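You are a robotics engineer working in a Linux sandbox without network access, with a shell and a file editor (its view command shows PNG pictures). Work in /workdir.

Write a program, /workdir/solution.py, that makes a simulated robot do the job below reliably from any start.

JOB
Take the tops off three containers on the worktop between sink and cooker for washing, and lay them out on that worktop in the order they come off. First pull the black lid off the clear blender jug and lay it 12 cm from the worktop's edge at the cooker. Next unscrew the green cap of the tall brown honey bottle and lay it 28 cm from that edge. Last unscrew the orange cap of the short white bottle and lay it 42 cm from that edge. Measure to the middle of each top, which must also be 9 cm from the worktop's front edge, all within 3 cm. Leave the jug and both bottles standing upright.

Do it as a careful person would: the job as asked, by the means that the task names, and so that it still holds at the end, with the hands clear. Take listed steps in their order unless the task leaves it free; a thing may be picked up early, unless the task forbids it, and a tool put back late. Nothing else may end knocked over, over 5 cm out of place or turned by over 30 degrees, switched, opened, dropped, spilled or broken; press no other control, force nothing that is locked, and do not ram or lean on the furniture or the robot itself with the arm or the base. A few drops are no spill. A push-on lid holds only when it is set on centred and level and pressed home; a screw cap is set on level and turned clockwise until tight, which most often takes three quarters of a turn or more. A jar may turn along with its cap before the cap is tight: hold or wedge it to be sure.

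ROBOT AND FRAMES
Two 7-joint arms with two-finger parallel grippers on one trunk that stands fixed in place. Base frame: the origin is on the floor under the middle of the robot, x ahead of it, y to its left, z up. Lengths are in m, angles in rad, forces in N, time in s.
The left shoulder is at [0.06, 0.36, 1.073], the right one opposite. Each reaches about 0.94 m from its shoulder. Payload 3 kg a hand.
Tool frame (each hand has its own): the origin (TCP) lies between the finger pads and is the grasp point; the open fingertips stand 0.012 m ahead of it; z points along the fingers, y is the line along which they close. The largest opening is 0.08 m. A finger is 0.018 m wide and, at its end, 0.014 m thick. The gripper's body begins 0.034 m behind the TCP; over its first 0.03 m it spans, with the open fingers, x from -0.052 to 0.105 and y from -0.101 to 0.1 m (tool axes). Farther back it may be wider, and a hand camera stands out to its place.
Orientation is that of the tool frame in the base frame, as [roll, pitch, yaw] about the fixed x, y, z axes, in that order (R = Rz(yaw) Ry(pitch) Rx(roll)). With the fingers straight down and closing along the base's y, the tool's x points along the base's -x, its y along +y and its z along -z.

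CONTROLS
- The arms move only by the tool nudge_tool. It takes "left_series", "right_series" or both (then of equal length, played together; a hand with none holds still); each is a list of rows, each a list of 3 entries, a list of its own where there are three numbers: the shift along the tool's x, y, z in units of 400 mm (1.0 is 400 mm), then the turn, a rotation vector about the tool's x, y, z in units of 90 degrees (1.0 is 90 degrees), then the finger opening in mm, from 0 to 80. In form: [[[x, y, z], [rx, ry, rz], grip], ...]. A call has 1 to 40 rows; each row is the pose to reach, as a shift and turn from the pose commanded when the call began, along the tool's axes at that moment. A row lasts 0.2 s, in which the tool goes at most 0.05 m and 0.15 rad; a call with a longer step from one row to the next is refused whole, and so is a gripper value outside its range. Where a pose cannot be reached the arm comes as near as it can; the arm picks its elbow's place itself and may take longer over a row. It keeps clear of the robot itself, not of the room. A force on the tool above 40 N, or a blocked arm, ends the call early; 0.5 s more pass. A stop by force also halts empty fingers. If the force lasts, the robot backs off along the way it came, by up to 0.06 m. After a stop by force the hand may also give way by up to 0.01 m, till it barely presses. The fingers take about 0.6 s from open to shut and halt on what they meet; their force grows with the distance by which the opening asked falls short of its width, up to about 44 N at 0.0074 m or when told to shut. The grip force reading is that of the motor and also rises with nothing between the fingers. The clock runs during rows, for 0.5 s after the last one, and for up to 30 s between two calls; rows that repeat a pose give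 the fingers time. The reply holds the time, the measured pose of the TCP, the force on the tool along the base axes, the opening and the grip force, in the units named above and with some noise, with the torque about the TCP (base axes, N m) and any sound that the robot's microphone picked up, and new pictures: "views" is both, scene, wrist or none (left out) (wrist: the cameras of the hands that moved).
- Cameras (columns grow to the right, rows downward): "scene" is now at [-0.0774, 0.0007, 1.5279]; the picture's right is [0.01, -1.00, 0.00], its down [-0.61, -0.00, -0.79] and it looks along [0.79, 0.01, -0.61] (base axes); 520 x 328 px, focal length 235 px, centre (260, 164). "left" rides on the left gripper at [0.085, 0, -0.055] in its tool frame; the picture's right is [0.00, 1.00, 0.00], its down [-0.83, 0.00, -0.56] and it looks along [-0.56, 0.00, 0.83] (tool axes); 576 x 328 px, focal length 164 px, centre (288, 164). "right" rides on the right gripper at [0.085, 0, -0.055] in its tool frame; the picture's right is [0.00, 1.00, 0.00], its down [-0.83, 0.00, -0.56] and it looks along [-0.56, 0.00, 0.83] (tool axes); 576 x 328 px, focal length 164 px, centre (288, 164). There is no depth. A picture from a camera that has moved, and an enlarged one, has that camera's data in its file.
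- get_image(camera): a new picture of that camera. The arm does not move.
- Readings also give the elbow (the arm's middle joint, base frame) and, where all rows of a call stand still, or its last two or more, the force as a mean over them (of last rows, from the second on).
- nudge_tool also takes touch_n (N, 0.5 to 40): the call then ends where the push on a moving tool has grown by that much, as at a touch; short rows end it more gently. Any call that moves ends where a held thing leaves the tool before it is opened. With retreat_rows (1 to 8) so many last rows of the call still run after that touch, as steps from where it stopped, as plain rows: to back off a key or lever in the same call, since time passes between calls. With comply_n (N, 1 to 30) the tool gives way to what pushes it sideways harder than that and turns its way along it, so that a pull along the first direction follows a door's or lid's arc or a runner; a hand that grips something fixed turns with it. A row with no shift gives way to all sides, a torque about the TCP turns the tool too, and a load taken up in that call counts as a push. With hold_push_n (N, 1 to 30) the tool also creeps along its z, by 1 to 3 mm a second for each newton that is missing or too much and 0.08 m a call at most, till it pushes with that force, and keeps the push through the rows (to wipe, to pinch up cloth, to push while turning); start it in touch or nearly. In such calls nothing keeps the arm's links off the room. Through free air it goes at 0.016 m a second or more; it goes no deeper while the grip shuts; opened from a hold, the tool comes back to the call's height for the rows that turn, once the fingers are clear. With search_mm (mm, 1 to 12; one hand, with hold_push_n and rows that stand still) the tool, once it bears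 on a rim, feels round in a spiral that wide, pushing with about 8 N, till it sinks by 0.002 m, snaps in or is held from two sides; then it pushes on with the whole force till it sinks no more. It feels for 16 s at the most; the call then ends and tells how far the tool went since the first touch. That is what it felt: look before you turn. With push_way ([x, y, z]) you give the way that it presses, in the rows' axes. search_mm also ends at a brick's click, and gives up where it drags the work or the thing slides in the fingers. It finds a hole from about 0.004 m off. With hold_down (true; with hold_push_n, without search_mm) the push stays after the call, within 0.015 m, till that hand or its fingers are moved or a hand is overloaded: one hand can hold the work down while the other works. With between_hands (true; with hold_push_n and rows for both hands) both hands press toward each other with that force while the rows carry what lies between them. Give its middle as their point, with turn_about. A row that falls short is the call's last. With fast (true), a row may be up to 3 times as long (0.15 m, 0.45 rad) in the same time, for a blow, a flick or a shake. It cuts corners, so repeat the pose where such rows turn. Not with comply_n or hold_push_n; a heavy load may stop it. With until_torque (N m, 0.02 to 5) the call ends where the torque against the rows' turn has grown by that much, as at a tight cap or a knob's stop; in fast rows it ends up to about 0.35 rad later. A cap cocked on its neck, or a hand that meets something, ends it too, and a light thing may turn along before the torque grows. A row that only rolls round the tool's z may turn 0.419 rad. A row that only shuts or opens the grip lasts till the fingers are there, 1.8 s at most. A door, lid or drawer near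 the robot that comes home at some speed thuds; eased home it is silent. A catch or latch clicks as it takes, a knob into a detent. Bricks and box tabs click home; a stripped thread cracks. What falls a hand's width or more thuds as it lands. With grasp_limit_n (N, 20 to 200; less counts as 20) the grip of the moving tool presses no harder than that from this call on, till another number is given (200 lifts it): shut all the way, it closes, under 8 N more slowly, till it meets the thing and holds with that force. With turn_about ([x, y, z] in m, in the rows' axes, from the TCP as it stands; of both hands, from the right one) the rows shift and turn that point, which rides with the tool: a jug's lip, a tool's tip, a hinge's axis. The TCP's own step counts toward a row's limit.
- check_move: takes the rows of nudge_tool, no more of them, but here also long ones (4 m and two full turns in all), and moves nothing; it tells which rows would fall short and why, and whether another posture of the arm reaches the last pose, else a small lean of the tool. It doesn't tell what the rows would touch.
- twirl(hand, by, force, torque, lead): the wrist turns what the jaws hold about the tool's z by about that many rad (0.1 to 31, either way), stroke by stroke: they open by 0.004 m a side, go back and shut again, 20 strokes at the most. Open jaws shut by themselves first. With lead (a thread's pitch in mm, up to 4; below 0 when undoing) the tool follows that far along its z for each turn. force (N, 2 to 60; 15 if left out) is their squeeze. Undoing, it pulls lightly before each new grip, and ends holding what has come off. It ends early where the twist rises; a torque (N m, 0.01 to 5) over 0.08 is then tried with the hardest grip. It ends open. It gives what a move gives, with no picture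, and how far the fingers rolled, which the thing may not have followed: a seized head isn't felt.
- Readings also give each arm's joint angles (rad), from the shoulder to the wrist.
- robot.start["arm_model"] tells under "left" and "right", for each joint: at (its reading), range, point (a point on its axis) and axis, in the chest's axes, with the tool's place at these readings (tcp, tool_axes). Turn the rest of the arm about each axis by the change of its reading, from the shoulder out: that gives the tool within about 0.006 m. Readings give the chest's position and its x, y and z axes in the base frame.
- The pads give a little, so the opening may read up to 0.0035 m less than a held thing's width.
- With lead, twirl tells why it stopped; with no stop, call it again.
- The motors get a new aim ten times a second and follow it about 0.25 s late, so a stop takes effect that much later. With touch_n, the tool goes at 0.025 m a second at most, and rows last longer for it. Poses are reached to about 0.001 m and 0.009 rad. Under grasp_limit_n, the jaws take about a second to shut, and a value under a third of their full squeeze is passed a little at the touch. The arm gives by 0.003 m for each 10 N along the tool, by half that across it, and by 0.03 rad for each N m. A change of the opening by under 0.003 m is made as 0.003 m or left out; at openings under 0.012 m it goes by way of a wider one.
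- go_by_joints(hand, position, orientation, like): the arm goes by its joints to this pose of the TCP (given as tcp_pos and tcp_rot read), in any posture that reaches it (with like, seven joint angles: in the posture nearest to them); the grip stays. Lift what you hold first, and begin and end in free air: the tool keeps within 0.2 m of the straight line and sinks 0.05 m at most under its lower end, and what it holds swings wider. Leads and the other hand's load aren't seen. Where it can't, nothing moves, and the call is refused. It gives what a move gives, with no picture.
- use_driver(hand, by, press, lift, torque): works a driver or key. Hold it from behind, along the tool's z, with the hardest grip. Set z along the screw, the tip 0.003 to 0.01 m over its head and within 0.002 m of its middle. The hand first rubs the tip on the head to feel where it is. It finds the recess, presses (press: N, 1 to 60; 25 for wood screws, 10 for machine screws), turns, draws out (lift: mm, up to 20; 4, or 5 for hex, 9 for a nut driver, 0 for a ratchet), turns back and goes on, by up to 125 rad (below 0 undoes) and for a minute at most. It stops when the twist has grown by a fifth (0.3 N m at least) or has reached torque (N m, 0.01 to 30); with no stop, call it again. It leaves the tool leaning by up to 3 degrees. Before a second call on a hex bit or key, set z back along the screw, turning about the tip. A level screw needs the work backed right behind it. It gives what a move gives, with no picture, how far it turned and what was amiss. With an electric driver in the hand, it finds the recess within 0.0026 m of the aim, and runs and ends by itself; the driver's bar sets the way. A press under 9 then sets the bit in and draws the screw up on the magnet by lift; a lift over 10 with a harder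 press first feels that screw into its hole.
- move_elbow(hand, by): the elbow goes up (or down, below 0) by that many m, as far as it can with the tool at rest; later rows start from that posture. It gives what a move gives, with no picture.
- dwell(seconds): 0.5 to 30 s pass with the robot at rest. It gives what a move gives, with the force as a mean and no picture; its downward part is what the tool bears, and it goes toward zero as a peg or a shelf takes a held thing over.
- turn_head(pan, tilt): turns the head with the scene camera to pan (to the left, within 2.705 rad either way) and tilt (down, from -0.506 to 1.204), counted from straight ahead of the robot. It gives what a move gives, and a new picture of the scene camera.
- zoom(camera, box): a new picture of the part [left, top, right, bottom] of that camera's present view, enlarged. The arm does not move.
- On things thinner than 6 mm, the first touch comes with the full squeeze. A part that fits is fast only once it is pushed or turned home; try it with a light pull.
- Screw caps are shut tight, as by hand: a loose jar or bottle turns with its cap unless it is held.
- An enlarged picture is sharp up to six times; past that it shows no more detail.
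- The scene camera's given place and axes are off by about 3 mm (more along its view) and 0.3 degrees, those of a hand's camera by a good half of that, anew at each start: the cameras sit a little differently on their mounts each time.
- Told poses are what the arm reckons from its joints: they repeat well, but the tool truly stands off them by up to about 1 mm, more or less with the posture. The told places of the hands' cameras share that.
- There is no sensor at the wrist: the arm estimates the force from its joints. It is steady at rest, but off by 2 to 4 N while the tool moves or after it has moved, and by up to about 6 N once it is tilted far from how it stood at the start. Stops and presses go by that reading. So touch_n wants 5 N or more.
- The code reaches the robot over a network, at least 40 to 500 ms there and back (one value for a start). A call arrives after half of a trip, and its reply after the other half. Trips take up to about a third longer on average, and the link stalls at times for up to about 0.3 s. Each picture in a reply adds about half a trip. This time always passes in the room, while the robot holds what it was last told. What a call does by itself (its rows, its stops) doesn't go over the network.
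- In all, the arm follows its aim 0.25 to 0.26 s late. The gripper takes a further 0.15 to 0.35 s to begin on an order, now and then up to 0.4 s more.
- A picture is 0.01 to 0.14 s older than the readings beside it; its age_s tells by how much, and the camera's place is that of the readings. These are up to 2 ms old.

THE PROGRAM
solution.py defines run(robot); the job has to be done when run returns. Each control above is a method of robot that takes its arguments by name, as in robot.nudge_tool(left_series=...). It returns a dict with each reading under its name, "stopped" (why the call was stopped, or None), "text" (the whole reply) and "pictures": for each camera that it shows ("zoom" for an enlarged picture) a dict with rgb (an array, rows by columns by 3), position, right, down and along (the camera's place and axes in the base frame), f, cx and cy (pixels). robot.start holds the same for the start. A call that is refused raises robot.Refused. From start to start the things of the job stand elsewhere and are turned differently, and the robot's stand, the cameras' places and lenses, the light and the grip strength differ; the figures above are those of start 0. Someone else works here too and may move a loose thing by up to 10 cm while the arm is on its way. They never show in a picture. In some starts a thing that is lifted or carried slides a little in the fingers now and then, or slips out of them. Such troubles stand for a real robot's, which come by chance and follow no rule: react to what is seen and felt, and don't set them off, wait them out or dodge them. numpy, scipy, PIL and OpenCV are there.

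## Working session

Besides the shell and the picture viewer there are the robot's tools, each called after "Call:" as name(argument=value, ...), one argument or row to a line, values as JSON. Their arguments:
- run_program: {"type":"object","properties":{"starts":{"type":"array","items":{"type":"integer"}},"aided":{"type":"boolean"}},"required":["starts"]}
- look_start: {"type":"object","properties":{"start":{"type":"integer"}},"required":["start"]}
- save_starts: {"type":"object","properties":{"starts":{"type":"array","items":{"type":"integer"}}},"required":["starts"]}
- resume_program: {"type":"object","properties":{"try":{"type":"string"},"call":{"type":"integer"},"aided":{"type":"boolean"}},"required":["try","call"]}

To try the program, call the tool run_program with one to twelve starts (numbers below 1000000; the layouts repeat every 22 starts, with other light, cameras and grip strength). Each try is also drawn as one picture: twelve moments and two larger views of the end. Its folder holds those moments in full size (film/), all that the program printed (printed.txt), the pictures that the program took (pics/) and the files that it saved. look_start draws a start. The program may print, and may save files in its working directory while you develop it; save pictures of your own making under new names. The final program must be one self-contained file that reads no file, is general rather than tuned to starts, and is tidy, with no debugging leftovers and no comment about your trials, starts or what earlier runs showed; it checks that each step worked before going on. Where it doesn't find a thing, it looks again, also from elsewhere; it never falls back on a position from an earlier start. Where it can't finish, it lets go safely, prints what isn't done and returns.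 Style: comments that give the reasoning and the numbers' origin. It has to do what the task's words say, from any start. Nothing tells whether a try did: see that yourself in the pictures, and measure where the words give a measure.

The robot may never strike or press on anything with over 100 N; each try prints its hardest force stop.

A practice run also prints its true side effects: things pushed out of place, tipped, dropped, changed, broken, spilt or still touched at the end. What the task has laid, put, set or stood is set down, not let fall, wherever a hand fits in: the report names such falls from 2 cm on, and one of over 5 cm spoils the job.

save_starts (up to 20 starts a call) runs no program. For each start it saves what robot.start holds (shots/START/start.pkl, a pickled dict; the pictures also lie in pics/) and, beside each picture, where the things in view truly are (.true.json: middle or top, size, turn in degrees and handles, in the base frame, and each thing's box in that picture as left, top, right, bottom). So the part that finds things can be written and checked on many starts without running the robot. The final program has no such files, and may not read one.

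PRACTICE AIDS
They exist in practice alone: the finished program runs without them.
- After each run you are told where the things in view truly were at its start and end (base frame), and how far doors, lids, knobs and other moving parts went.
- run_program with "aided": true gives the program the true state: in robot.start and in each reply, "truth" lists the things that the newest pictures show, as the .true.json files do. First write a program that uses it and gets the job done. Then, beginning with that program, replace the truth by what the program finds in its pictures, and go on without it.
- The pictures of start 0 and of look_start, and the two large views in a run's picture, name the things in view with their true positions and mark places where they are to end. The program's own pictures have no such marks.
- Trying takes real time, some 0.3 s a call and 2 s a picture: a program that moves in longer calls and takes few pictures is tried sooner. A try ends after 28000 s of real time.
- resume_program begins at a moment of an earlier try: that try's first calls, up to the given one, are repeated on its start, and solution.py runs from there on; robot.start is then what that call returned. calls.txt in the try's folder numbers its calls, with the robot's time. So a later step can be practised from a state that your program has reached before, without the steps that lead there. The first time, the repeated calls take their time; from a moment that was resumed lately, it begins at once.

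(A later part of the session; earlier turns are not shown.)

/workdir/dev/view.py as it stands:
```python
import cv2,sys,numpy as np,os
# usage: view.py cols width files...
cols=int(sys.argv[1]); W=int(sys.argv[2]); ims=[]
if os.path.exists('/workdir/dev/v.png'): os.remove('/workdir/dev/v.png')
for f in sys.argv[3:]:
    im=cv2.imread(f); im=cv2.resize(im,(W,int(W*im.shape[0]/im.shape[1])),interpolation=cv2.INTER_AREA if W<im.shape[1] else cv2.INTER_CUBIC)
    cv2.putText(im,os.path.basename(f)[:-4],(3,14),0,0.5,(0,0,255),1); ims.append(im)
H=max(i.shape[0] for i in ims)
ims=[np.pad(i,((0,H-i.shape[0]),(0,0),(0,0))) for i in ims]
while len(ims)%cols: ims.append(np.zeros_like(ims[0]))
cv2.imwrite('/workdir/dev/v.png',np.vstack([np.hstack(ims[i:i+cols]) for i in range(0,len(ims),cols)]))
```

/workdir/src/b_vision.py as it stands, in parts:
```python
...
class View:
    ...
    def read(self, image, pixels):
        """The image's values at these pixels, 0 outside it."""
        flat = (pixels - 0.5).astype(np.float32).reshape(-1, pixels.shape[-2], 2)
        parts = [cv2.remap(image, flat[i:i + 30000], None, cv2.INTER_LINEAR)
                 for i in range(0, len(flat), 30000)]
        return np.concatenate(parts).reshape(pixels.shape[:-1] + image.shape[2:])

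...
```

View /workdir/start0/pics/000_scene.png

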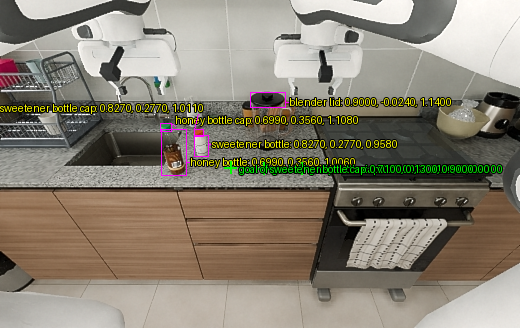

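```bash
cd /workdir && cat > dev/lay.py <<'E'
import pickle, json, numpy as np
def layout(s):
    T={}
    for c in ['scene','left','right']:
        for t in json.load(open(f'/workdir/shots/{s}/pics/000_{c}.true.json'))['things']:
            T[t['name']]=t
    top=T['sink worktop']['top']
    g=lambda *ns: next(np.array(T[n]['centre'][:2]) for n in ns if n in T)
    return dict(front=round(top[0]-0.21,3),edge=round(top[1]-0.36,3),jug=g('blender lid'),honey=g('honey bottle cap','honey bottle'),white=g('sweetener bottle cap','sweetener bottle'))
if __name__=='__main__':
    for s in range(22):
        L=layout(s); o=np.array([L['front'],L['edge']])
        print(s,L['front'],L['edge'],*[f"{n} {L[n][0]:.3f} {L[n][1]:.3f} ({(L[n]-o)[0]:.2f},{(L[n]-o)[1]:.2f})" for n in ('jug','honey','white')])
E
python dev/lay.py; cat solution.py | head -40; python -c "
import pickle;d=pickle.load(open('shots/0/start.pkl','rb'))
import numpy as np
np.set_printoptions(precision=4,suppress=True)
for h in ('left','right'):
    for k,v in d['arm_model'][h].items(): print(h,k,np.array(v).tolist())
"
```

```text
0 0.62 -0.29 jug 0.900 -0.024 (0.28,0.27) honey 0.699 0.356 (0.08,0.65) white 0.827 0.277 (0.21,0.57)
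1 0.57 -0.39 jug 0.850 -0.205 (0.28,0.19) honey 0.881 0.181 (0.31,0.57) white 0.703 0.123 (0.13,0.51)
2 0.52 -0.29 jug 0.800 -0.052 (0.28,0.24) honey 0.768 0.111 (0.25,0.40) white 0.878 0.308 (0.36,0.60)
3 0.52 -0.34 jug 0.800 -0.132 (0.28,0.21) honey 0.599 0.264 (0.08,0.60) white 0.845 0.103 (0.32,0.44)
4 0.57 -0.34 jug 0.850 -0.142 (0.28,0.20) honey 0.873 0.166 (0.30,0.51) white 0.870 0.274 (0.30,0.61)
5 0.62 -0.39 jug 0.900 -0.210 (0.28,0.18) honey 0.803 -0.078 (0.18,0.31) white 0.755 0.094 (0.14,0.48)
6 0.57 -0.29 jug 0.850 -0.107 (0.28,0.18) honey 0.913 0.152 (0.34,0.44) white 0.755 0.245 (0.19,0.53)
7 0.62 -0.34 jug 0.900 -0.101 (0.28,0.24) honey 0.782 0.166 (0.16,0.51) white 0.825 0.302 (0.20,0.64)
8 0.57 -0.39 jug 0.850 -0.175 (0.28,0.22) honey 0.896 -0.044 (0.33,0.35) white 0.939 0.285 (0.37,0.68)
9 0.52 -0.34 jug 0.800 -0.093 (0.28,0.25) honey 0.827 0.033 (0.31,0.37) white 0.615 0.298 (0.09,0.64)
10 0.57 -0.34 jug 0.850 -0.139 (0.28,0.20) honey 0.960 0.257 (0.39,0.60) white 0.869 0.012 (0.30,0.35)
11 0.62 -0.34 jug 0.900 -0.096 (0.28,0.24) honey 0.955 0.224 (0.33,0.56) white 0.645 0.180 (0.03,0.52)
12 0.57 -0.34 jug 0.850 -0.148 (0.28,0.19) honey 0.914 0.008 (0.34,0.35) white 0.702 0.256 (0.13,0.60)
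13 0.57 -0.34 jug 0.874 -0.190 (0.30,0.15) honey 0.935 0.178 (0.37,0.52) white 0.735 0.212 (0.17,0.55)
14 0.57 -0.29 jug 0.850 -0.113 (0.28,0.18) honey 0.751 0.270 (0.18,0.56) white 0.644 0.223 (0.07,0.51)
15 0.52 -0.34 jug 0.800 -0.125 (0.28,0.22) honey 0.835 0.254 (0.31,0.59) white 0.601 0.334 (0.08,0.67)
16 0.52 -0.34 jug 0.800 -0.160 (0.28,0.18) honey 0.816 0.216 (0.30,0.56) white 0.845 0.056 (0.32,0.40)
17 0.52 -0.34 jug 0.800 -0.090 (0.28,0.25) honey 0.895 0.228 (0.38,0.57) white 0.793 0.231 (0.27,0.57)
18 0.52 -0.29 jug 0.800 -0.059 (0.28,0.23) honey 0.736 0.172 (0.22,0.46) white 0.900 0.332 (0.38,0.62)
19 0.57 -0.34 jug 0.850 -0.155 (0.28,0.19) honey 0.753 0.044 (0.18,0.38) white 0.780 0.327 (0.21,0.67)
20 0.57 -0.34 jug 0.850 -0.083 (0.28,0.26) honey 0.894 0.347 (0.32,0.69) white 0.838 0.216 (0.27,0.56)
21 0.57 -0.29 jug 0.850 -0.059 (0.28,0.23) honey 0.658 0.285 (0.09,0.57) white 0.826 0.095 (0.26,0.39)
import sys; sys.path.insert(0,'/workdir/dev')
from base import *
import warnings,pickle; warnings.simplefilter('ignore')
def run(robot):
    b=Bot(robot); out={}
    T={t['name']:t for t in robot.start['truth']}
    KL=Kin(robot.start,'left'); KR=Kin(robot.start,'right')
    def keep(tag,r,cam):
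        out[tag]=r['pictures'][cam]
        for t in r.get('truth',[]): T[t['name']]=t
        out[tag]['truth']=dict(T)
    for h,K,p,yaw in (('right',KR,[0.45,-0.40,1.33],0.3),('left',KL,[0.45,0.55,1.33],-0.0)):
        R=tool(yaw,np.radians(40)); b.joints(h,p,R,K.ik(np.array(p),R,[0.0,-0.3,0,2.0,0,0.7,-3.0]))
    keep('scene',b.call('turn_head',pan=0.0,tilt=0.55),'scene')
    keep('scenez',robot.zoom(camera='scene',box=[130,82,390,246]),'zoom')
    keep('over1',b.move('left',[0.45,0.12,1.33],tool(-0.3,np.radians(35)),step=0.05,views='wrist'),'left')
    for n in ('honey bottle cap','sweetener bottle cap'):
        c=np.array(T[n]['centre']); yaw=np.arctan2(c[1]-0.36,c[0]-0.06); R=tool(yaw,np.radians(50))
        p=c-0.13*np.array([np.cos(yaw),np.sin(yaw),0]); p[2]=1.25
        keep(n[:5],b.move('left',p,R,step=0.05,views='wrist'),'left')
    b.move('left',[0.45,0.55,1.33],tool(0,np.radians(40)),step=0.05)
    c=np.array(T['blender lid']['centre']); yaw=np.arctan2(c[1]+0.36,c[0]-0.06); R=tool(yaw,np.radians(45))
    p=c-0.15*np.array([np.cos(yaw),np.sin(yaw),0]); p[2]=1.27
    keep('lid1',b.move('right',p,R,step=0.05,views='wrist'),'right')
    c[2]=1.16
    keep('lid2',b.move('right',c-0.06*R[:,2],R,step=0.05,views='wrist'),'right')
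    pickle.dump(out,open('data.pkl','wb'))
left at [0.10681, -0.36128, 0.05358, 1.7743, 0.01902, 1.72648, 0.1583]
left range [[-2.86234, 2.86234], [-1.72788, 1.72788], [-2.86234, 2.86234], [0.10472, 3.03687], [-2.86234, 2.86234], [-0.57596, 3.12414], [-3.64774, 2.07694]]
left point [[0.06, 0.36, 0.0], [0.06, 0.36, 0.0], [-0.0511, 0.3719, 0.2956], [0.0251, 0.3593, 0.3247], [0.3865, 0.2994, 0.4663], [0.3865, 0.2994, 0.4663], [0.4735, 0.2853, 0.3595]]
left axis [[0.0, 0.0, -1.0], [0.1066, 0.9943, 0.0], [0.3515, -0.0377, -0.9354], [0.1563, 0.9875, 0.019], [-0.975, 0.1574, -0.1566], [0.1593, 0.9872, 0.0002], [-0.0016, 0.0, 1.0]]
left slides [False, False, False, False, False, False, False]
left tcp [0.4737, 0.2853, 0.2595]
left tool_axes [[-1.0, 0.0016, -0.0016], [0.0016, 1.0, 0.0], [0.0016, 0.0, -1.0]]
right at [0.37158, -0.10647, 0.08692, 1.56207, 0.0096, 1.68616, 0.46042]
right range [[-2.86234, 2.86234], [-1.72788, 1.72788], [-2.86234, 2.86234], [0.10472, 3.03687], [-2.86234, 2.86234], [-0.57596, 3.12414], [-3.64774, 2.07694]]
right point [[0.06, -0.36, 0.0], [0.06, -0.36, 0.0], [0.0287, -0.3722, 0.3142], [0.1022, -0.3359, 0.3229], [0.4354, -0.1703, 0.4489], [0.4354, -0.1703, 0.4489], [0.5142, -0.1313, 0.3419]]
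right axis [[0.0, 0.0, 1.0], [-0.3631, 0.9318, 0.0], [-0.0991, -0.0386, 0.9943], [-0.4421, 0.8969, -0.0092], [0.8906, 0.4402, 0.1146], [-0.4431, 0.8965, 0.0003], [-0.0005, 0.0001, -1.0]]
right slides [False, False, False, False, False, False, False]
right tcp [0.5142, -0.1313, 0.2419]
right tool_axes [[-1.0, 0.0014, 0.0005], [0.0014, 1.0, 0.0001], [-0.0005, 0.0001, -1.0]]
```

```bash
cd /workdir && ls runs/007_start4 runs/007_start4/film; sed -n 1,12p runs/007_start4/calls.txt | cut -c1-200; grep -v "^\[" runs/006_start4/log.txt | head -5; grep "^\[" runs/006_start4/log.txt | cut -c1-330 | sed -n 1,60p
```

```text
runs/007_start4:
calls.txt
film
film.png
log.txt
pics
printed.txt
solution.py

runs/007_start4/film:
00_0s.png
01_11s.png
02_23s.png
03_37s.png
04_63s.png
05_78s.png
06_92s.png
07_107s.png
08_121s.png
09_137s.png
10_153s.png
11_156s.png
1 5.2 s go_by_joints
2 8.3 s nudge_tool
3 9.7 s nudge_tool
4 11.0 s nudge_tool
5 13.0 s nudge_tool
6 14.8 s nudge_tool
7 17.1 s nudge_tool
8 19.8 s nudge_tool
9 21.8 s nudge_tool
10 22.9 s nudge_tool
11 24.1 s nudge_tool
12 26.7 s nudge_tool
     honey bottle [0.66, 0.08, 1.006] -69.0 0
     honey bottle cap [0.66, 0.08, 1.108] -69.0 0
     honey bottle [0.66, 0.08, 1.007] -69.0 0
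     honey bottle cap [0.66, 0.08, 1.109] -69.0 0
     honey bottle [0.66, 0.08, 1.007] -69.0 0
[start] l t=5.2 p=0.6201 0.2204 1.2801 r=3.14 -0.69 -0.23 F=0.3 1.0 -1.3 M=-0.10 -0.03 -0.03 w=0.0799 g=0.1 q=0.30 -0.30 -0.05 2.13 -0.04 0.62 -3.10 
[pre] l t=7.5 p=0.8352 0.1743 1.1576 r=-3.14 -0.70 -0.23 F=-0.6 -0.5 1.5 M=0.12 0.11 0.05 w=0.0799 g=0.1 q=0.27 0.44 -0.04 1.50 0.03 0.50 -3.15 
[at] l t=8.9 p=0.8732 0.1661 1.1117 r=3.14 -0.70 -0.23 F=0.9 0.7 -1.7 M=0.05 -0.16 0.04 w=0.0799 g=0.1 q=0.25 0.61 -0.03 1.35 0.02 0.48 -3.15 
[shut] l t=10.3 p=0.8731 0.1658 1.1115 r=-3.14 -0.70 -0.23 F=2.1 0.5 -2.1 M=0.06 -0.13 0.02 w=0.0346 g=39.1 q=0.26 0.61 -0.03 1.35 0.02 0.48 -3.15  left_mean force: [2.04, 0.48, -2.16] right_mean force: [0.12, -1.05, 0.19]
[lift] l t=12.1 p=0.8736 0.1654 1.1230 r=-3.14 -0.70 -0.23 F=2.1 1.5 -6.8 M=-0.09 -0.22 -0.18 w=0.0346 g=39.3 q=0.25 0.61 -0.02 1.33 0.02 0.51 -3.15  left_mean force: [2.09, 1.48, -6.84] right_mean force: [0.06, -1.11, 0.15]
[carried] l t=15.6 p=0.6605 0.0802 1.1227 r=-3.14 -0.70 -0.23 F=-0.1 0.4 -5.0 M=-0.07 -0.30 0.04 w=0.0346 g=38.9 q=0.53 0.07 -0.11 2.11 -0.40 0.30 -2.60  left_mean force: [-0.5, 0.26, -5.26] right_mean force: [0.63, 0.03, -0.3]
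[down] l t=17.6 p=0.6606 0.0798 1.1116 r=-3.14 -0.70 -0.23 F=1.9 0.0 -2.3 M=-0.08 -0.07 0.04 w=0.0346 g=39.4 q=0.53 0.08 -0.11 2.12 -0.43 0.28 -2.58  left_mean force: [1.83, 0.07, -2.6] right_mean force: [0.63, 0.08, -0.23]
[up] l t=19.6 p=0.6601 0.0792 1.1511 r=-3.14 -0.70 -0.23 F=0.8 0.1 -1.5 M=0.03 -0.12 -0.11 w=0.0696 g=0.0 q=0.53 0.04 -0.09 2.07 -0.36 0.37 -2.65 
[start] r t=23.3 p=0.5049 0.0666 1.0345 r=1.02 -1.57 2.21 F=1.1 -1.1 -1.3 M=0.28 -0.42 0.36 w=0.0799 g=0.0 q=1.11 0.19 -0.13 2.30 -2.13 1.17 -0.52 
[pre] r t=24.5 p=0.5739 0.0718 0.9857 r=0.54 -1.57 2.69 F=1.0 -2.1 -2.3 M=0.27 -0.56 0.47 w=0.0799 g=0.0 q=1.04 0.41 -0.17 2.12 -2.22 1.12 -0.43 
[at] r t=26.4 p=0.6537 0.0792 0.9855 r=0.74 -1.57 2.49 F=2.9 -2.5 -2.5 M=0.19 -0.50 0.53 w=0.0799 g=0.0 q=0.97 0.56 -0.22 1.89 -2.27 0.98 -0.44 
[shut] r t=28.1 p=0.6537 0.0794 0.9855 r=1.06 -1.56 2.17 F=2.8 -2.5 -2.7 M=0.16 -0.52 0.53 w=0.0633 g=39.7 q=0.97 0.56 -0.22 1.88 -2.27 0.98 -0.44  left_mean force: [-1.17, 0.48, 0.66] right_mean force: [2.82, -2.45, -2.61]
[over] l t=30.1 p=0.6598 0.0796 1.1518 r=-3.14 -0.01 0.09 F=-1.7 -1.0 0.6 M=0.05 -0.11 0.05 w=0.0696 g=0.0 q=0.56 0.33 -0.14 1.42 0.04 1.39 -2.64 
[at] l t=31.4 p=0.6604 0.0794 1.1127 r=-3.14 -0.01 0.09 F=1.1 0.8 1.3 M=-0.13 0.23 0.02 w=0.0496 g=0.0 q=0.55 0.34 -0.14 1.51 0.04 1.29 -2.64 
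[twirl] l t=49.8 p=0.6603 0.0796 1.1142 r=-3.14 -0.01 2.08 F=0.2 0.3 -1.2 M=-0.03 0.09 0.00 w=0.0526 g=0.1 q=0.69 0.35 -0.30 1.49 0.10 1.32 -0.69  fingers rolled: -2.007 strokes: 3 left_mean force: [0.23, 0.31, -1.28] right_mean force: [2.43, -1.86, -1.62]
[] r t=49.8 p=0.6538 0.0793 0.9855 r=0.99 -1.56 2.24 F=2.4 -2.0 -1.6 M=0.27 -0.45 0.57 w=0.0633 g=38.8 q=0.97 0.56 -0.22 1.88 -2.27 0.98 -0.44  fingers rolled: -2.007 strokes: 3 left_mean force: [0.23, 0.31, -1.28] right_mean force: [2.43, -1.86, -1.62]
[twirl] l t=60.3 p=0.6603 0.0793 1.1156 r=3.14 -0.01 -2.20 F=0.6 1.9 0.4 M=-0.10 0.13 -0.14 w=0.0536 g=0.2 q=0.84 0.38 -0.49 1.49 0.18 1.32 1.27  fingers rolled: -2.007 strokes: 2 left_mean force: [0.5, 1.88, 0.34] right_mean force: [1.37, -1.82, -1.25]
[] r t=60.3 p=0.6536 0.0794 0.9855 r=1.00 -1.57 2.23 F=1.2 -1.9 -1.2 M=0.27 -0.43 0.53 w=0.0633 g=39.1 q=0.97 0.56 -0.22 1.89 -2.27 0.98 -0.44  fingers rolled: -2.007 strokes: 2 left_mean force: [0.5, 1.88, 0.34] right_mean force: [1.37, -1.82, -1.25]
[twirl] l t=83.5 p=0.6602 0.0788 1.1219 r=3.14 -0.01 -2.33 F=1.8 -0.2 -0.9 M=-0.02 0.27 -0.01 w=0.0346 g=38.7 q=0.75 0.36 -0.39 1.48 0.15 1.34 1.17 it has come off its thread and is still held fingers rolled: -2.007 strokes: 3 stopped: it has come off its thread and is still held
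[] r t=83.5 p=0.6537 0.0793 0.9855 r=0.88 -1.56 2.35 F=1.7 -1.1 -2.4 M=0.28 -0.61 0.46 w=0.0633 g=39.9 q=0.97 0.56 -0.22 1.89 -2.27 0.98 -0.44 it has come off its thread and is still held fingers rolled: -2.007 strokes: 3 stopped: it has come off its thread and is still held
```

```bash
cd /workdir && ls runs/007_start4/pics | grep png | tail -12; ls runs/006_start4/pics | grep png | tail -8; python dev/view.py 2 720 runs/007_start4/pics/066_left.png runs/007_start4/pics/069_right.png runs/007_start4/pics/070_zoom.png runs/007_start4/pics/072_left.png
```

```text
022_left.png
022_scene.png
061_left.png
061_scene.png
066_left.png
066_scene.png
069_right.png
070_zoom.png
072_left.png
073_left.png
076_left.png
076_scene.png
018_left.png
019_left.png
019_scene.png
022_left.png
025_left.png
028_left.png
029_scene.png
030_zoom.png
```

View /workdir/dev/v.png

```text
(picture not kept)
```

```bash
cd /workdir && python dev/view.py 2 720 runs/006_start4/pics/025_left.png runs/006_start4/pics/028_left.png runs/006_start4/pics/029_scene.png runs/006_start4/pics/030_zoom.png
```

```text
(no output)
```

View /workdir/dev/v.png

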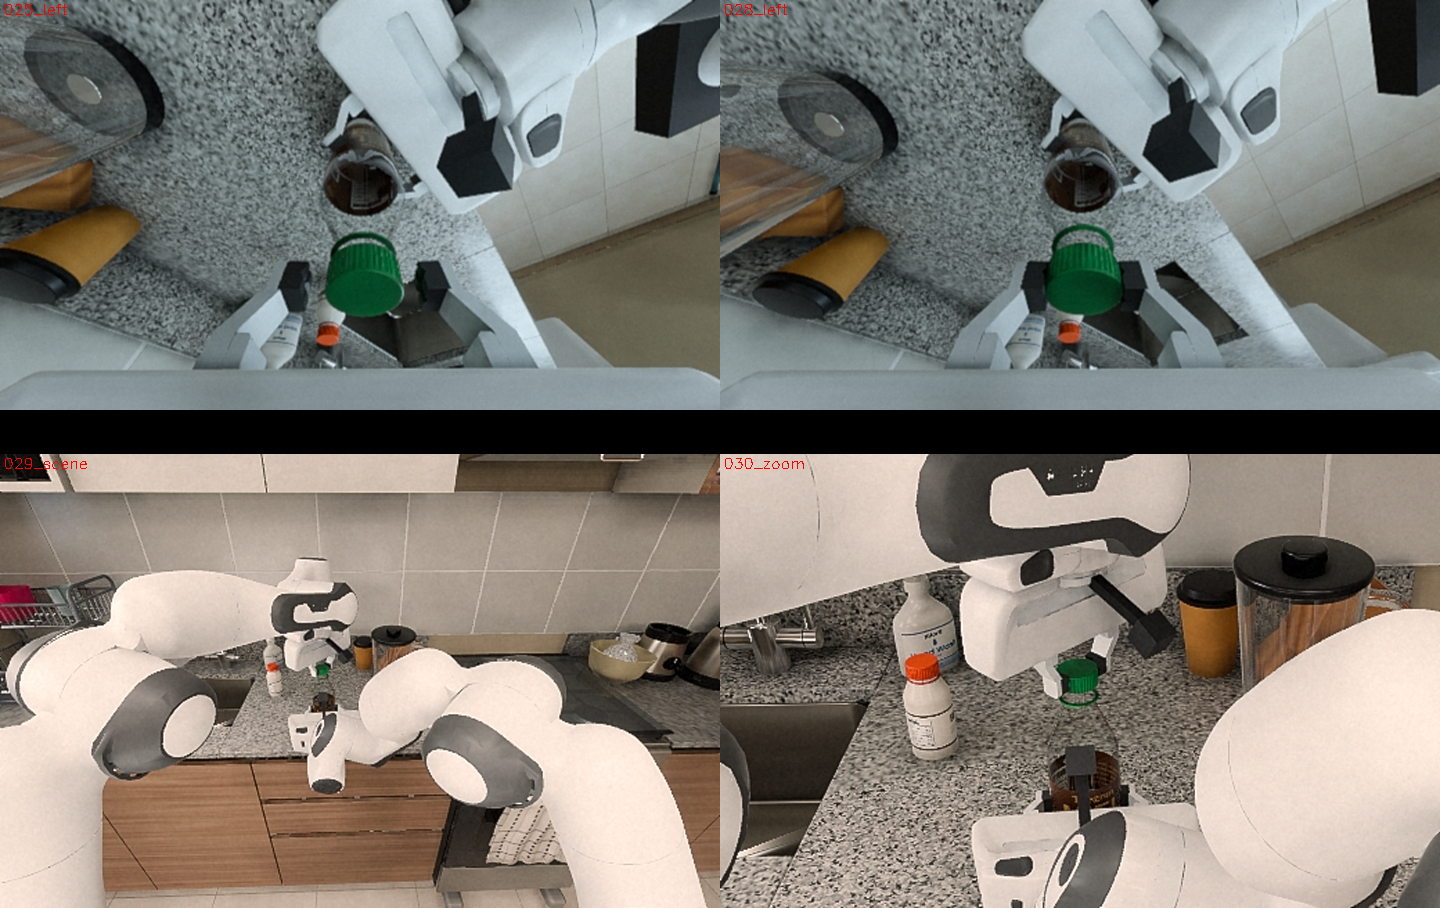

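```bash
cd /workdir && grep -h "commanded pose" runs/007_start4/log.txt | head -2 | cut -c170-700; cat > src/a_head.py <<'E'
"""Take the tops off the blender jug and two bottles and lay them out on the worktop.

The lid is lifted off by its knob.  A screw cap needs two hands: the right one holds the bottle
from the side while the left one turns the cap from above.  Both can only do so near the
worktop's front, so a bottle is carried there by its cap and afterwards put back, by its neck,
where and as it stood.  Every path is first played through on a model of the arms and the
worktop, every grip is aimed with the hand's camera, and every step is checked.

Lengths are in m, angles in rad and forces in N, in the robot's base frame.  A pose is
(x, y, z, yaw, pitch): the fingers point along yaw, by pitch below the level, camera uppermost.
Sizes and colours of things were measured in the robot's camera pictures and with its fingers.
"""
import warnings
from dataclasses import dataclass

import cv2
import numpy as np
from scipy.spatial.transform import Rotation

DEG = np.pi / 180
TRIES = 5                       # for each step, before giving up

WORKTOP_Z = 0.90
SLAB = 0.02                     # thickness of the granite
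WORKTOP_SIZE = (0.43, 0.70)     # its free part: up to the clutter at the wall, and to the sink
FROM_FRONT = 0.09               # where the job wants the tops


@dataclass(frozen=True)
class Form:
    """A round thing in one state.  Heights count from the worktop."""
    name: str
    colour: str                 # of the part that it is recognised by
    outline: tuple              # that part's circles (radius, height); a single one is a ring
    solid: tuple                # cylinders (radius, height) that enclose the thing
    grip_z: float = 0.0         # height of the TCP to pick it up
    grip_width: float = 0.0     # what the fingers then read
    pitch: tuple = (28 * DEG, 75 * DEG)     # flatter, the wrist would hang below the fingers


@dataclass(frozen=True)
class Container:
    closed: Form
    opened: Form
    top: Form
    from_cooker: float          # where the job wants its top
    hold_z: float = 0.0         # height of the hand that holds a bottle
    hold_width: float = 0.0
    turn_z: float = 0.0         # height of the hand that turns its cap


def cap(name, colour):
    """A cap on the worktop; the fingertips, 0.012 ahead of the TCP, stay 0.002 above that."""
    return Form(name, colour, ((0.018, 0.0), (0.018, 0.0155)), ((0.018, 0.016),), 0.014, 0.0345,
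                (75 * DEG, 90 * DEG))


# The lid's knob is 0.016 tall; flatter than 42 degrees the hand would lie on the lid.
KNOB = dict(grip_width=0.0465, pitch=(42 * DEG, 70 * DEG))
JUG = Container(
    Form("jug", "black", ((0.073, 0.231), (0.073, 0.237)), ((0.074, 0.242), (0.024, 0.258)),
         0.259, **KNOB),
    Form("open jug", "black", ((0.052, 0.0), (0.052, 0.015)), ((0.07, 0.23),)),
    Form("lid", "black", ((0.073, 0.010), (0.073, 0.016)), ((0.074, 0.021), (0.024, 0.037)),
         0.038, **KNOB),
    from_cooker=0.12)
HONEY = Container(
    Form("honey bottle", "green", ((0.018, 0.197), (0.018, 0.2155)),
         ((0.033, 0.18), (0.02, 0.216)), 0.211, 0.0345),
    Form("open honey bottle", "green", ((0.0175, 0.1955),), ((0.033, 0.18), (0.02, 0.213)),
         0.211, 0.030),
    cap("green cap", "green"), from_cooker=0.28, hold_z=0.085, hold_width=0.0633, turn_z=0.213)
# The white bottle is just tall enough for two hands: the holding one passes 0.005 above the
# worktop, and its camera only just under the turning one.
WHITE = Container(
    Form("white bottle", "orange", ((0.018, 0.099), (0.018, 0.1185)),
         ((0.026, 0.09), (0.019, 0.119)), 0.115, 0.0345),
    Form("open white bottle", "orange", ((0.0175, 0.0985),), ((0.026, 0.09), (0.019, 0.116)),
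         0.114, 0.030),
    cap("orange cap", "orange"), from_cooker=0.42, hold_z=0.057, hold_width=0.0503, turn_z=0.118)


@dataclass(eq=False)
class Thing:
    """What is known of a thing on the worktop."""
    form: Form
    spot: np.ndarray = None     # x and y of its axis
    doubt: float = np.inf       # how far off that may be


class Stuck(Exception):
    """The job cannot go on."""


def distance(a, b):
    return np.linalg.norm(np.subtract(a, b), axis=-1)


E
cat > src/c_arm.py <<'E'


# ---------------------------------------------------------------------------------- the arms

# Balls (x, y, z, radius) in the tool frame that fill out the open hand and the wrist.
HAND = np.array(
    [(0, y, 0.003, 0.009) for y in (-0.046, 0.046)]                             # fingertips
    + [(0, y, -0.02, 0.014) for y in (-0.052, 0.052)]                           # fingers
    + [(0, y, -0.055, 0.025) for y in np.linspace(-0.08, 0.08, 7)]              # body
    + [(0, y, -0.08, 0.03) for y in np.linspace(-0.075, 0.075, 5)]
    + [(0.087, 0, -0.057, 0.024), (0.055, 0, -0.085, 0.015)]                    # camera
    + [(-0.036, 0, -0.06, 0.016), (0, -0.07, -0.12, 0.028), (0, 0.07, -0.12, 0.028)]    # plugs
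    + [(0, 0, z, 0.048) for z in (-0.125, -0.165, -0.207, -0.25)])              # wrist

# Joint angles near which postures are sought; the same for both arms, which mirror each other.
# To work from above the hand is spun by the last joint; to hold a bottle level the forearm is
# rolled over instead, so that the wrist does not hang under the hand and meet the worktop.
FROM_ABOVE = np.array([0.3, 0.1, 0.0, 1.7, 0.0, 0.8, -2.9])
FROM_THE_SIDE = np.array([0.6, 0.2, -0.2, 2.2, -2.0, 1.3, -0.4])


def pose(spot, height, yaw, pitch):
    """Poses (..., 5) from spots, heights over the worktop and angles, which are broadcast."""
    spot = np.asarray(spot)
    parts = np.broadcast_arrays(spot[..., 0], spot[..., 1], WORKTOP_Z + height, yaw, pitch)
    return np.stack(parts, -1)


def shifted(poses, back=0.0, up=0.0):
    """The poses drawn back on the level, against their yaw, and raised."""
    yaw = poses[..., 3]
    parts = np.broadcast_arrays(-back * np.cos(yaw), -back * np.sin(yaw), up, 0, 0)
    return poses + np.stack(parts, -1)


def tool_axes(poses):
    """Rotation matrices (..., 3, 3) of the tool in these poses."""
    yaw, pitch = poses[..., 3], poses[..., 4]
    z = np.stack([np.cos(yaw) * np.cos(pitch), np.sin(yaw) * np.cos(pitch), -np.sin(pitch)], -1)
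    y = np.stack([np.sin(yaw), -np.cos(yaw), 0 * yaw], -1)
    return np.stack([np.cross(y, z), y, z], -1)


class ArmModel:
    """An arm's geometry, for many postures (N, 7) at once."""

    def __init__(self, start, side):
        model, chest = start["arm_model"][side], np.array(start["chest axes"])
        self.q0, self.limits = np.array(model["at"]), np.array(model["range"])
        self.limits[3, 0] = 0.5         # here the elbow is stretched to its longest reach
        self.points = np.array(model["point"]) @ chest + start["chest position"]
        self.axes = np.array(model["axis"]) @ chest
        self.axes /= np.linalg.norm(self.axes, axis=1, keepdims=True)
        self.tool = np.eye(4)
        self.tool[:3, :3] = Rotation.from_matrix((model["tool_axes"] @ chest).T).as_matrix()
        self.tool[:3, 3] = model["tcp"] @ chest + start["chest position"]
        self.twists = np.zeros((7, 4, 4))
        self.twists[:, :3, :3] = np.cross(np.eye(3), self.axes[:, None])
        self.twists[:, :3, 3] = np.cross(self.points, self.axes)

        # Balls (link, centre, radius) for the rest of the arm.  The forearm bulges inward.
        self.inward = 1 if side == "right" else -1
        shoulder, elbow, wrist = self.points[[1, 3, 4]]
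        back, bulge = -self.inward * self.axes[4], 0.07 * self.inward * self.axes[5]
        balls = [(6, self.tool[:3] @ (*ball[:3], 1), ball[3]) for ball in HAND]
        balls += [(4, wrist + s * back + bulge, 0.055) for s in (0, 0.08, 0.16)]
        balls += [(4, wrist + s * back, 0.058) for s in (0, 0.17, 0.25, 0.33)]
        balls += [(2, elbow, 0.085), (2, (shoulder + elbow) / 2, 0.08)]
        self.links, centres, self.radii = map(np.array, zip(*balls))
        self.centres = np.c_[centres, np.ones(len(balls))][..., None]

    def motions(self, q):
        """How each link has moved (N, 7, 4, 4) from where the arm model has it."""
        angle = (q - self.q0)[..., None, None]
        moved = (np.eye(4) + np.sin(angle) * self.twists
                 + (1 - np.cos(angle)) * (self.twists @ self.twists))
        for i in range(1, 7):
            moved[:, i] = moved[:, i - 1] @ moved[:, i]
        return moved

    def balls(self, q):
        return (self.motions(q)[:, self.links, :3] @ self.centres)[..., 0]

    def reach(self, q, poses, rounds):
        """Postures for the poses, got from q by the least joint motion, as the robot gets them;
        and by how much they miss.  The robot weighs 1 rad as 0.3 m."""
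        wanted = tool_axes(poses)
        for left_to_do in range(rounds, -1, -1):
            moved = self.motions(q)
            tool = moved[:, 6] @ self.tool
            turn = np.cross(tool[:, :3, :3], wanted, axis=1).sum(2) / 2
            error = np.c_[poses[:, :3] - tool[:, :3, 3], 0.3 * turn]
            if not left_to_do:
                return q, np.linalg.norm(error, axis=1)
            axes = (moved[..., :3, :3] @ self.axes[..., None])[..., 0]
            points = (moved[..., :3, :3] @ self.points[..., None])[..., 0] + moved[..., :3, 3]
            effect = np.dstack([np.cross(axes, tool[:, None, :3, 3] - points), 0.3 * axes])
            damped = effect.transpose(0, 2, 1) @ effect + 1e-4 * np.eye(6)
            step = (effect @ np.linalg.solve(damped, error[..., None]))[..., 0]
            step /= np.maximum(np.abs(step).max(1, keepdims=True) / 0.4, 1)
            q = np.clip(q + step, *self.limits.T)

    def follow(self, q, way):
        """Postures, misses and poses (steps, N, ...) along straight legs through the poses."""
        steps = [(*self.reach(q, way[0], 20), way[0])]
        for start, end in zip(way, way[1:]):
            count = 1 + int((np.abs(end - start) / (0.04, 0.04, 0.04, 0.25, 0.25)).max())
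            for part in np.arange(1, count + 1) / count:
                between = start + part * (end - start)
                steps.append((*self.reach(steps[-1][0], between, 2), between))
        return map(np.array, zip(*steps))
E
cat > src/d_plan.py <<'E'


# ---------------------------------------------------------------------------------- planning

HIGH = 0.35         # height for travel: 0.09 over the jug, as go_by_joints may sink by 0.05
HOVER = 0.045       # height over a grip for the last look: no part of the hand is then level with it
STROKE = 0.87       # turn per grip; the hands pass each other within 25 degrees either way
LEAST_GAP = 0.004   # a path with less room than this is not taken


@dataclass
class Plan:
    way: np.ndarray         # poses, joined by straight legs
    posture: np.ndarray     # joint angles in the first of them
    gap: float              # the least room on the way


def outside(*overhangs):
    """Distance to a box or a cylinder from the overhangs along its axes; below 0 within it."""
    apart = np.sqrt(sum(np.maximum(overhang, 0) ** 2 for overhang in overhangs))
    return apart + np.minimum(np.maximum.reduce(overhangs), 0)


def search(rate, *ranges):
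    """The choice within the ranges that `rate` gives the least cost: random ones, then rounds
    of ever smaller changes to the best."""
    random = np.random.default_rng(0)
    low, high = np.array(ranges, float).T
    choices = random.uniform(low, high, (300, len(low)))
    for spread in (0.15, 0.1, 0.06, 0.03):
        best = choices[np.argsort(rate(*choices.T)[0])[:10]]
        changed = np.repeat(best, 9, 0) + spread * (high - low) * random.normal(size=(90, len(low)))
        choices = np.r_[best, np.clip(changed, low, high)]
    return choices[[rate(*choices.T)[0].argmin()]].T


class Planner:
    """Finds paths that keep clear of the kitchen, the things and the other arm."""

    def __init__(self, corner, things):
        self.corner, self.things = corner, things
        far = 9.0
        # Boxes (low and high corner), from the worktop's front corner at the cooker.
        self.boxes = np.array([
            [(-0.06, -far, -far), (far, -0.02, 0.0)],       # cooker's knobs and handle
            [(0.44, -far, -far), (far, far, 0.18)],         # soap, cup and knife block
            [(0.56, -far, -far), (far, far, far)],          # wall
            [(0.22, -far, 0.61), (far, far, far)],          # wall cupboards and hood
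            [(0.27, 0.80, -far), (far, far, 0.36)],         # tap
            [(0.0, 1.05, -far), (far, far, 0.40)],          # dish rack
        ]) + (*corner, WORKTOP_Z)
        self.boxes = np.r_[self.boxes, [[(-far, -0.18, -far), (0.1, 0.18, 1.65)]]]      # trunk

    def goal(self, container):
        return self.corner + (FROM_FRONT, container.from_cooker)

    def gaps_to_things(self, points, but=(), wide=0.0):
        """From points, or from level discs that wide about them, to the nearest thing."""
        x, y, z = np.moveaxis(points, -1, 0)
        gap = np.ones_like(x)
        for thing in self.things:
            if thing not in but and thing.spot is not None:
                aside = np.hypot(x - thing.spot[0], y - thing.spot[1]) - wide
                for radius, height in thing.form.solid:
                    gap = np.minimum(gap, outside(aside - radius, z - WORKTOP_Z - height))
        return gap

    def gaps(self, model, q, but=(), other=None):
        """Room (N, ...) round each ball of an arm, and to its joints' limits (0.1 m a rad)."""
        centres = model.balls(q).astype(np.float32)
        x, y, z = np.moveaxis(centres, -1, 0)
        gap = self.gaps_to_things(centres, but)
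        for low, high in self.boxes.astype(np.float32):
            gap = np.minimum(gap, outside(*(np.maximum(a - v, v - b)
                                            for a, v, b in zip(low, (x, y, z), high))))
        if other is not None:
            for centre, radius in zip(other.model.balls(other.q[None])[0], other.model.radii):
                if radius > 0.024:      # the small balls lie close to the large ones
                    gap = np.minimum(gap, distance(centres, centre.astype(np.float32)) - radius)
        # The worktop's height is known well, so a third of the room will do there.
        level = 3 * (outside(self.corner[0] - x, z - WORKTOP_Z) - model.radii)
        joints = 0.1 * np.minimum(q - model.limits[:, 0], model.limits[:, 1] - q)
        return np.c_[np.minimum(gap - model.radii, level), joints]

    def rate(self, arm, q, way, but=(), other=None, extra=(), swing=True):
        """Cost (N) of each of N ways, begun in a posture near q, and the first one's plan.

        With swing, the move by joints from the present posture to that one counts too; `extra`
        holds further gaps (N, ...).
        """
        way = np.array(np.broadcast_arrays(*way))
        postures, miss, _ = arm.model.follow(np.broadcast_to(q, (way.shape[1], 7)), way)
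        first = postures[0]
        if swing:
            postures = np.r_[np.linspace(arm.q + 0 * first, first, 5)[1:-1], postures]
        gaps = self.gaps(arm.model, postures.reshape(-1, 7), but, other)
        # A miss of 0.002 counts as no room at all.
        gaps = np.column_stack([gaps.reshape(*postures.shape[:2], -1).min(0),
                                0.04 - 20 * miss.max(0), *extra])
        # Room beyond some 0.04 is hardly worth a longer way or more joint motion.
        cost = np.logaddexp.reduce((0.02 - gaps) / 0.008, axis=1, initial=0)
        cost += 0.3 * distance(way[1:, :, :3], way[:-1, :, :3]).sum(0)
        cost += 0.02 * np.abs(np.diff(postures, axis=0, prepend=arm.q + 0 * first[None])).sum((0, 2))
        return cost, Plan(way[:, 0], first[0], gaps[0].min())

    def load_gaps(self, load, way, but):
        """Room (N, ...) round a thing that hangs in the fingers on this way."""
        way = np.array(np.broadcast_arrays(*way))
        feet = np.linspace(way[:-1], way[1:], 12)[..., :3] - (0, 0, load.grip_z)
        return self.gaps_to_things(feet, but, load.solid[0][0]).min(0).T

    def via(self):
        """The ranges for a point to pass on the way: over the worktop, in case the load falls."""
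        return [(low + 0.04, low + size - 0.04) for low, size in zip(self.corner, WORKTOP_SIZE)]

    def carry(self, arm, other, thing, load, goal):
        """Way to pick up the thing, or the load that lies on it, and to set it down at the goal:
        high, hover, grip, lifted, via, over the goal, hover, high."""
        whole = load is thing.form
        # A bottle glides just over the worktop, so it stays upright should it slip out.
        lift = 0.01 if whole else 0.035
        bearing = np.arctan2(*(thing.spot - arm.model.points[0, :2])[::-1])

        def rate(yaw, pitch, near, back, leave, x, y, *elbow):
            grip = pose(thing.spot, thing.form.grip_z, yaw, pitch)
            down = pose(goal, load.grip_z, yaw, pitch)
            carried = [shifted(grip, up=lift), pose(np.c_[x, y], thing.form.grip_z + lift, yaw, pitch),
                       shifted(down, up=0.01)]
            way = [shifted(grip, back, HIGH - thing.form.grip_z), shifted(grip, near, HOVER), grip,
                   *carried, shifted(down, near, HOVER), shifted(down, leave, HIGH - load.grip_z)]
            room = self.load_gaps(load, carried, [thing] * whole)
            return self.rate(arm, swivelled(FROM_ABOVE, *elbow), way, [thing], other, [room])

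        return rate(*search(rate, (bearing - 1.2, bearing + 1.2), load.pitch, (0.005, 0.04),
                            (0.04, 0.16), (0.02, 0.16), *self.via(), *SWIVEL))[1]

    def opening(self, turner, holder, bottle, container, in_place):
        """Where to open a bottle, the turning hand's way (high, hover, both ends of a stroke) and
        the holding hand's (rest, abreast, near, hold)."""
        def rate(x, y, yaw, *elbows):
            spot = np.c_[x, y]
            # The pads meet the bottle 0.006 ahead of the TCP, which keeps the hands apart.
            hold = shifted(pose(spot, container.hold_z, yaw, 0.0), 0.006)
            abreast = shifted(hold, x - self.corner[0] + 0.05, 0.04)
            rest = pose((self.corner[0] - 0.12, -0.33), 0.22, 0 * yaw, 0.0)
            holding = self.rate(holder, swivelled(FROM_THE_SIDE, *elbows[:2]),
                                [rest, abreast, shifted(hold, 0.07), hold], [bottle], swing=False)
            grip = pose(spot, container.turn_z, yaw - STROKE / 2, 90 * DEG)
            way = [shifted(grip, 0.06, HIGH - container.turn_z), shifted(grip, up=HOVER), grip,
                   grip + (0, 0, 0, STROKE, 0)]
            # The bottle needs room to stand, and must leave the hand room to lay the cap.
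            room = self.gaps_to_things(np.c_[spot, 0 * x], [bottle], container.closed.solid[0][0])
            clear = distance(spot, self.goal(container)) - container.closed.solid[0][0] - 0.06
            turning = self.rate(turner, swivelled(FROM_ABOVE, *elbows[2:]), way, [bottle],
                                extra=[room, clear, x - self.corner[0] - 0.035])
            return holding[0] + turning[0], spot[0], turning[1], holding[1]

        ranges = zip(bottle.spot, bottle.spot) if in_place else (
            self.corner[0] + np.array([0.05, 0.2]), self.corner[1] + np.array([0.3, 0.64]))
        return rate(*search(rate, *ranges, (-0.3, 0.5), *SWIVEL, *SWIVEL))[1:]

    def lay(self, arm, other, top, goal):
        """Way to lay down the cap in the fingers: here, via, over the goal, hover, high.

        Tilting it a little lengthens the reach, and it still drops flat.
        """
        def rate(yaw, tilt, leave, x, y):
            down = pose(goal, top.grip_z + 0.01, yaw, 90 * DEG - tilt)
            via = np.c_[x, y, arm.aim[2] + 0 * x, (arm.aim[3:] + down[:, 3:]) / 2]
            way = [arm.aim, via, down, shifted(down, up=HOVER), shifted(down, leave, HIGH - 0.02)]
            cost, plan = self.rate(arm, arm.q, way, other=other, swing=False,
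                                   extra=[self.load_gaps(top, way[:3], ())])
            return cost + 3 * tilt, plan

        return rate(*search(rate, (-1.6, 1.2), (0, 10 * DEG), (0, 0.15), *self.via()))[1]
E
python - <<'E'
p='/workdir/src/c_arm.py'; s=open(p).read()
s=s.replace('''

def pose(spot''','''SWIVEL = (-0.8, 0.8), (-1.2, 1.2)


def swivelled(posture, first, third):
    """The posture with the first and third joints turned (see SWIVEL), which swings the elbow."""
    return posture + np.c_[first, 0 * first, third, np.zeros((len(first), 4))]


def pose(spot''',1)
open(p,'w').write(s)
E
cat > dev/tp.py <<'E'
import sys,pickle,time; sys.path.insert(0,'/workdir/dev')
exec(''.join(open(f'/workdir/src/{f}.py').read() for f in ('a_head','c_arm','d_plan')))
from lay import layout
np.set_printoptions(precision=2,suppress=True,linewidth=220)
class A:
    def __init__(s,st,side):
        s.model=ArmModel(st,side); s.park()
    def park(s):
        i=s.model.inward; s.aim=pose((0.42,-0.5*i),0.43,0.2*i,40*DEG); s.q=s.model.reach(FROM_ABOVE[None],s.aim[None],30)[0][0]
    def run(s,q,way):
        s.q=list(s.model.follow(q[None],np.array(way)[:,None]))[0][-1,0]; s.aim=way[-1]
def job(s,L,verbose=True):
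    st=pickle.load(open(f'/workdir/shots/{s}/start.pkl','rb')); l,r=A(st,'left'),A(st,'right')
    T=[Thing(c.closed,L[n].copy()) for c,n in ((JUG,'jug'),(HONEY,'honey'),(WHITE,'white'))]
    P=Planner(np.array([L['front'],L['edge']]),T); out=[]; gaps=[]
    def note(tag,p,ang=True):
        gaps.append(p.gap); out.append(f"{tag} {p.gap*1000:.0f}"+(f"[{p.way[2,3]/DEG:.0f},{p.way[2,4]/DEG:.0f}]" if ang else ''))
    def carry(t,g,tag):
        p=P.carry(l,r,t,t.form,g); note(tag,p); l.run(p.posture,p.way); t.spot=g
    T[0].form=JUG.closed
    jug=T[0]; 
    p=P.carry(r,l,jug,JUG.top,P.goal(JUG)); note('lid',p); jug.form=JUG.opened; T.append(Thing(JUG.top,P.goal(JUG))); r.park()
    for b,c in ((T[1],HONEY),(T[2],WHITE)):
        home=b.spot; out.append('|')
        spot,pt,ph=P.opening(l,r,b,c,True)
        if min(pt.gap,ph.gap)<0.012:
            spot,pt,ph=P.opening(l,r,b,c,False); carry(b,spot,'go'); out.append(f"@{(spot-P.corner)[0]:.2f},{(spot-P.corner)[1]:.2f}")
        note('t',pt,False); note('h',ph); l.run(pt.posture,list(pt.way)+[shifted(pt.way[-1],up=0.04)]); r.q=ph.posture; b.form=c.opened
        p=P.lay(l,r,c.top,P.goal(c)); note('lay',p); l.run(l.q,p.way); T.append(Thing(c.top,P.goal(c)))
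        if b.spot is not home: carry(b,home,'back')
    return min(gaps),' '.join(out)
if __name__=='__main__':
    for s in map(int,sys.argv[1:]):
        t=time.time(); g,o=job(s,layout(s)); print(s,f'{g*1000:.0f}',o,f'{time.time()-t:.0f}s',flush=True)
E
export OMP_NUM_THREADS=1 OPENBLAS_NUM_THREADS=1; python dev/tp.py 0 4
```

```text
t hand): the force on the tool changed by as much as was asked; the commanded pose now lies on the row's line, as far along as the tool got stopped in row 1 (left hand): the force on the tool changed by as much as was asked; the commanded pose now lies on the row's line, as far along as the tool got
0 -228 lid -12[14,42] | go 40[40,46] @0.10,0.41 t 28 h -227[23,0] lay 26[30,83] back 40[33,64] | go 34[-5,75] @0.17,0.50 t 24 h -228[4,0] lay 20[4,90] back 37[-8,75] 17s
4 -20 lid -2[2,57] | go 39[21,31] @0.16,0.39 t 26 h -16[20,0] lay 26[13,85] back 39[17,53] | go 7[-26,60] @0.10,0.33 t 7 h -20[13,0] lay 22[69,90] back 7[-28,45] 13s
```

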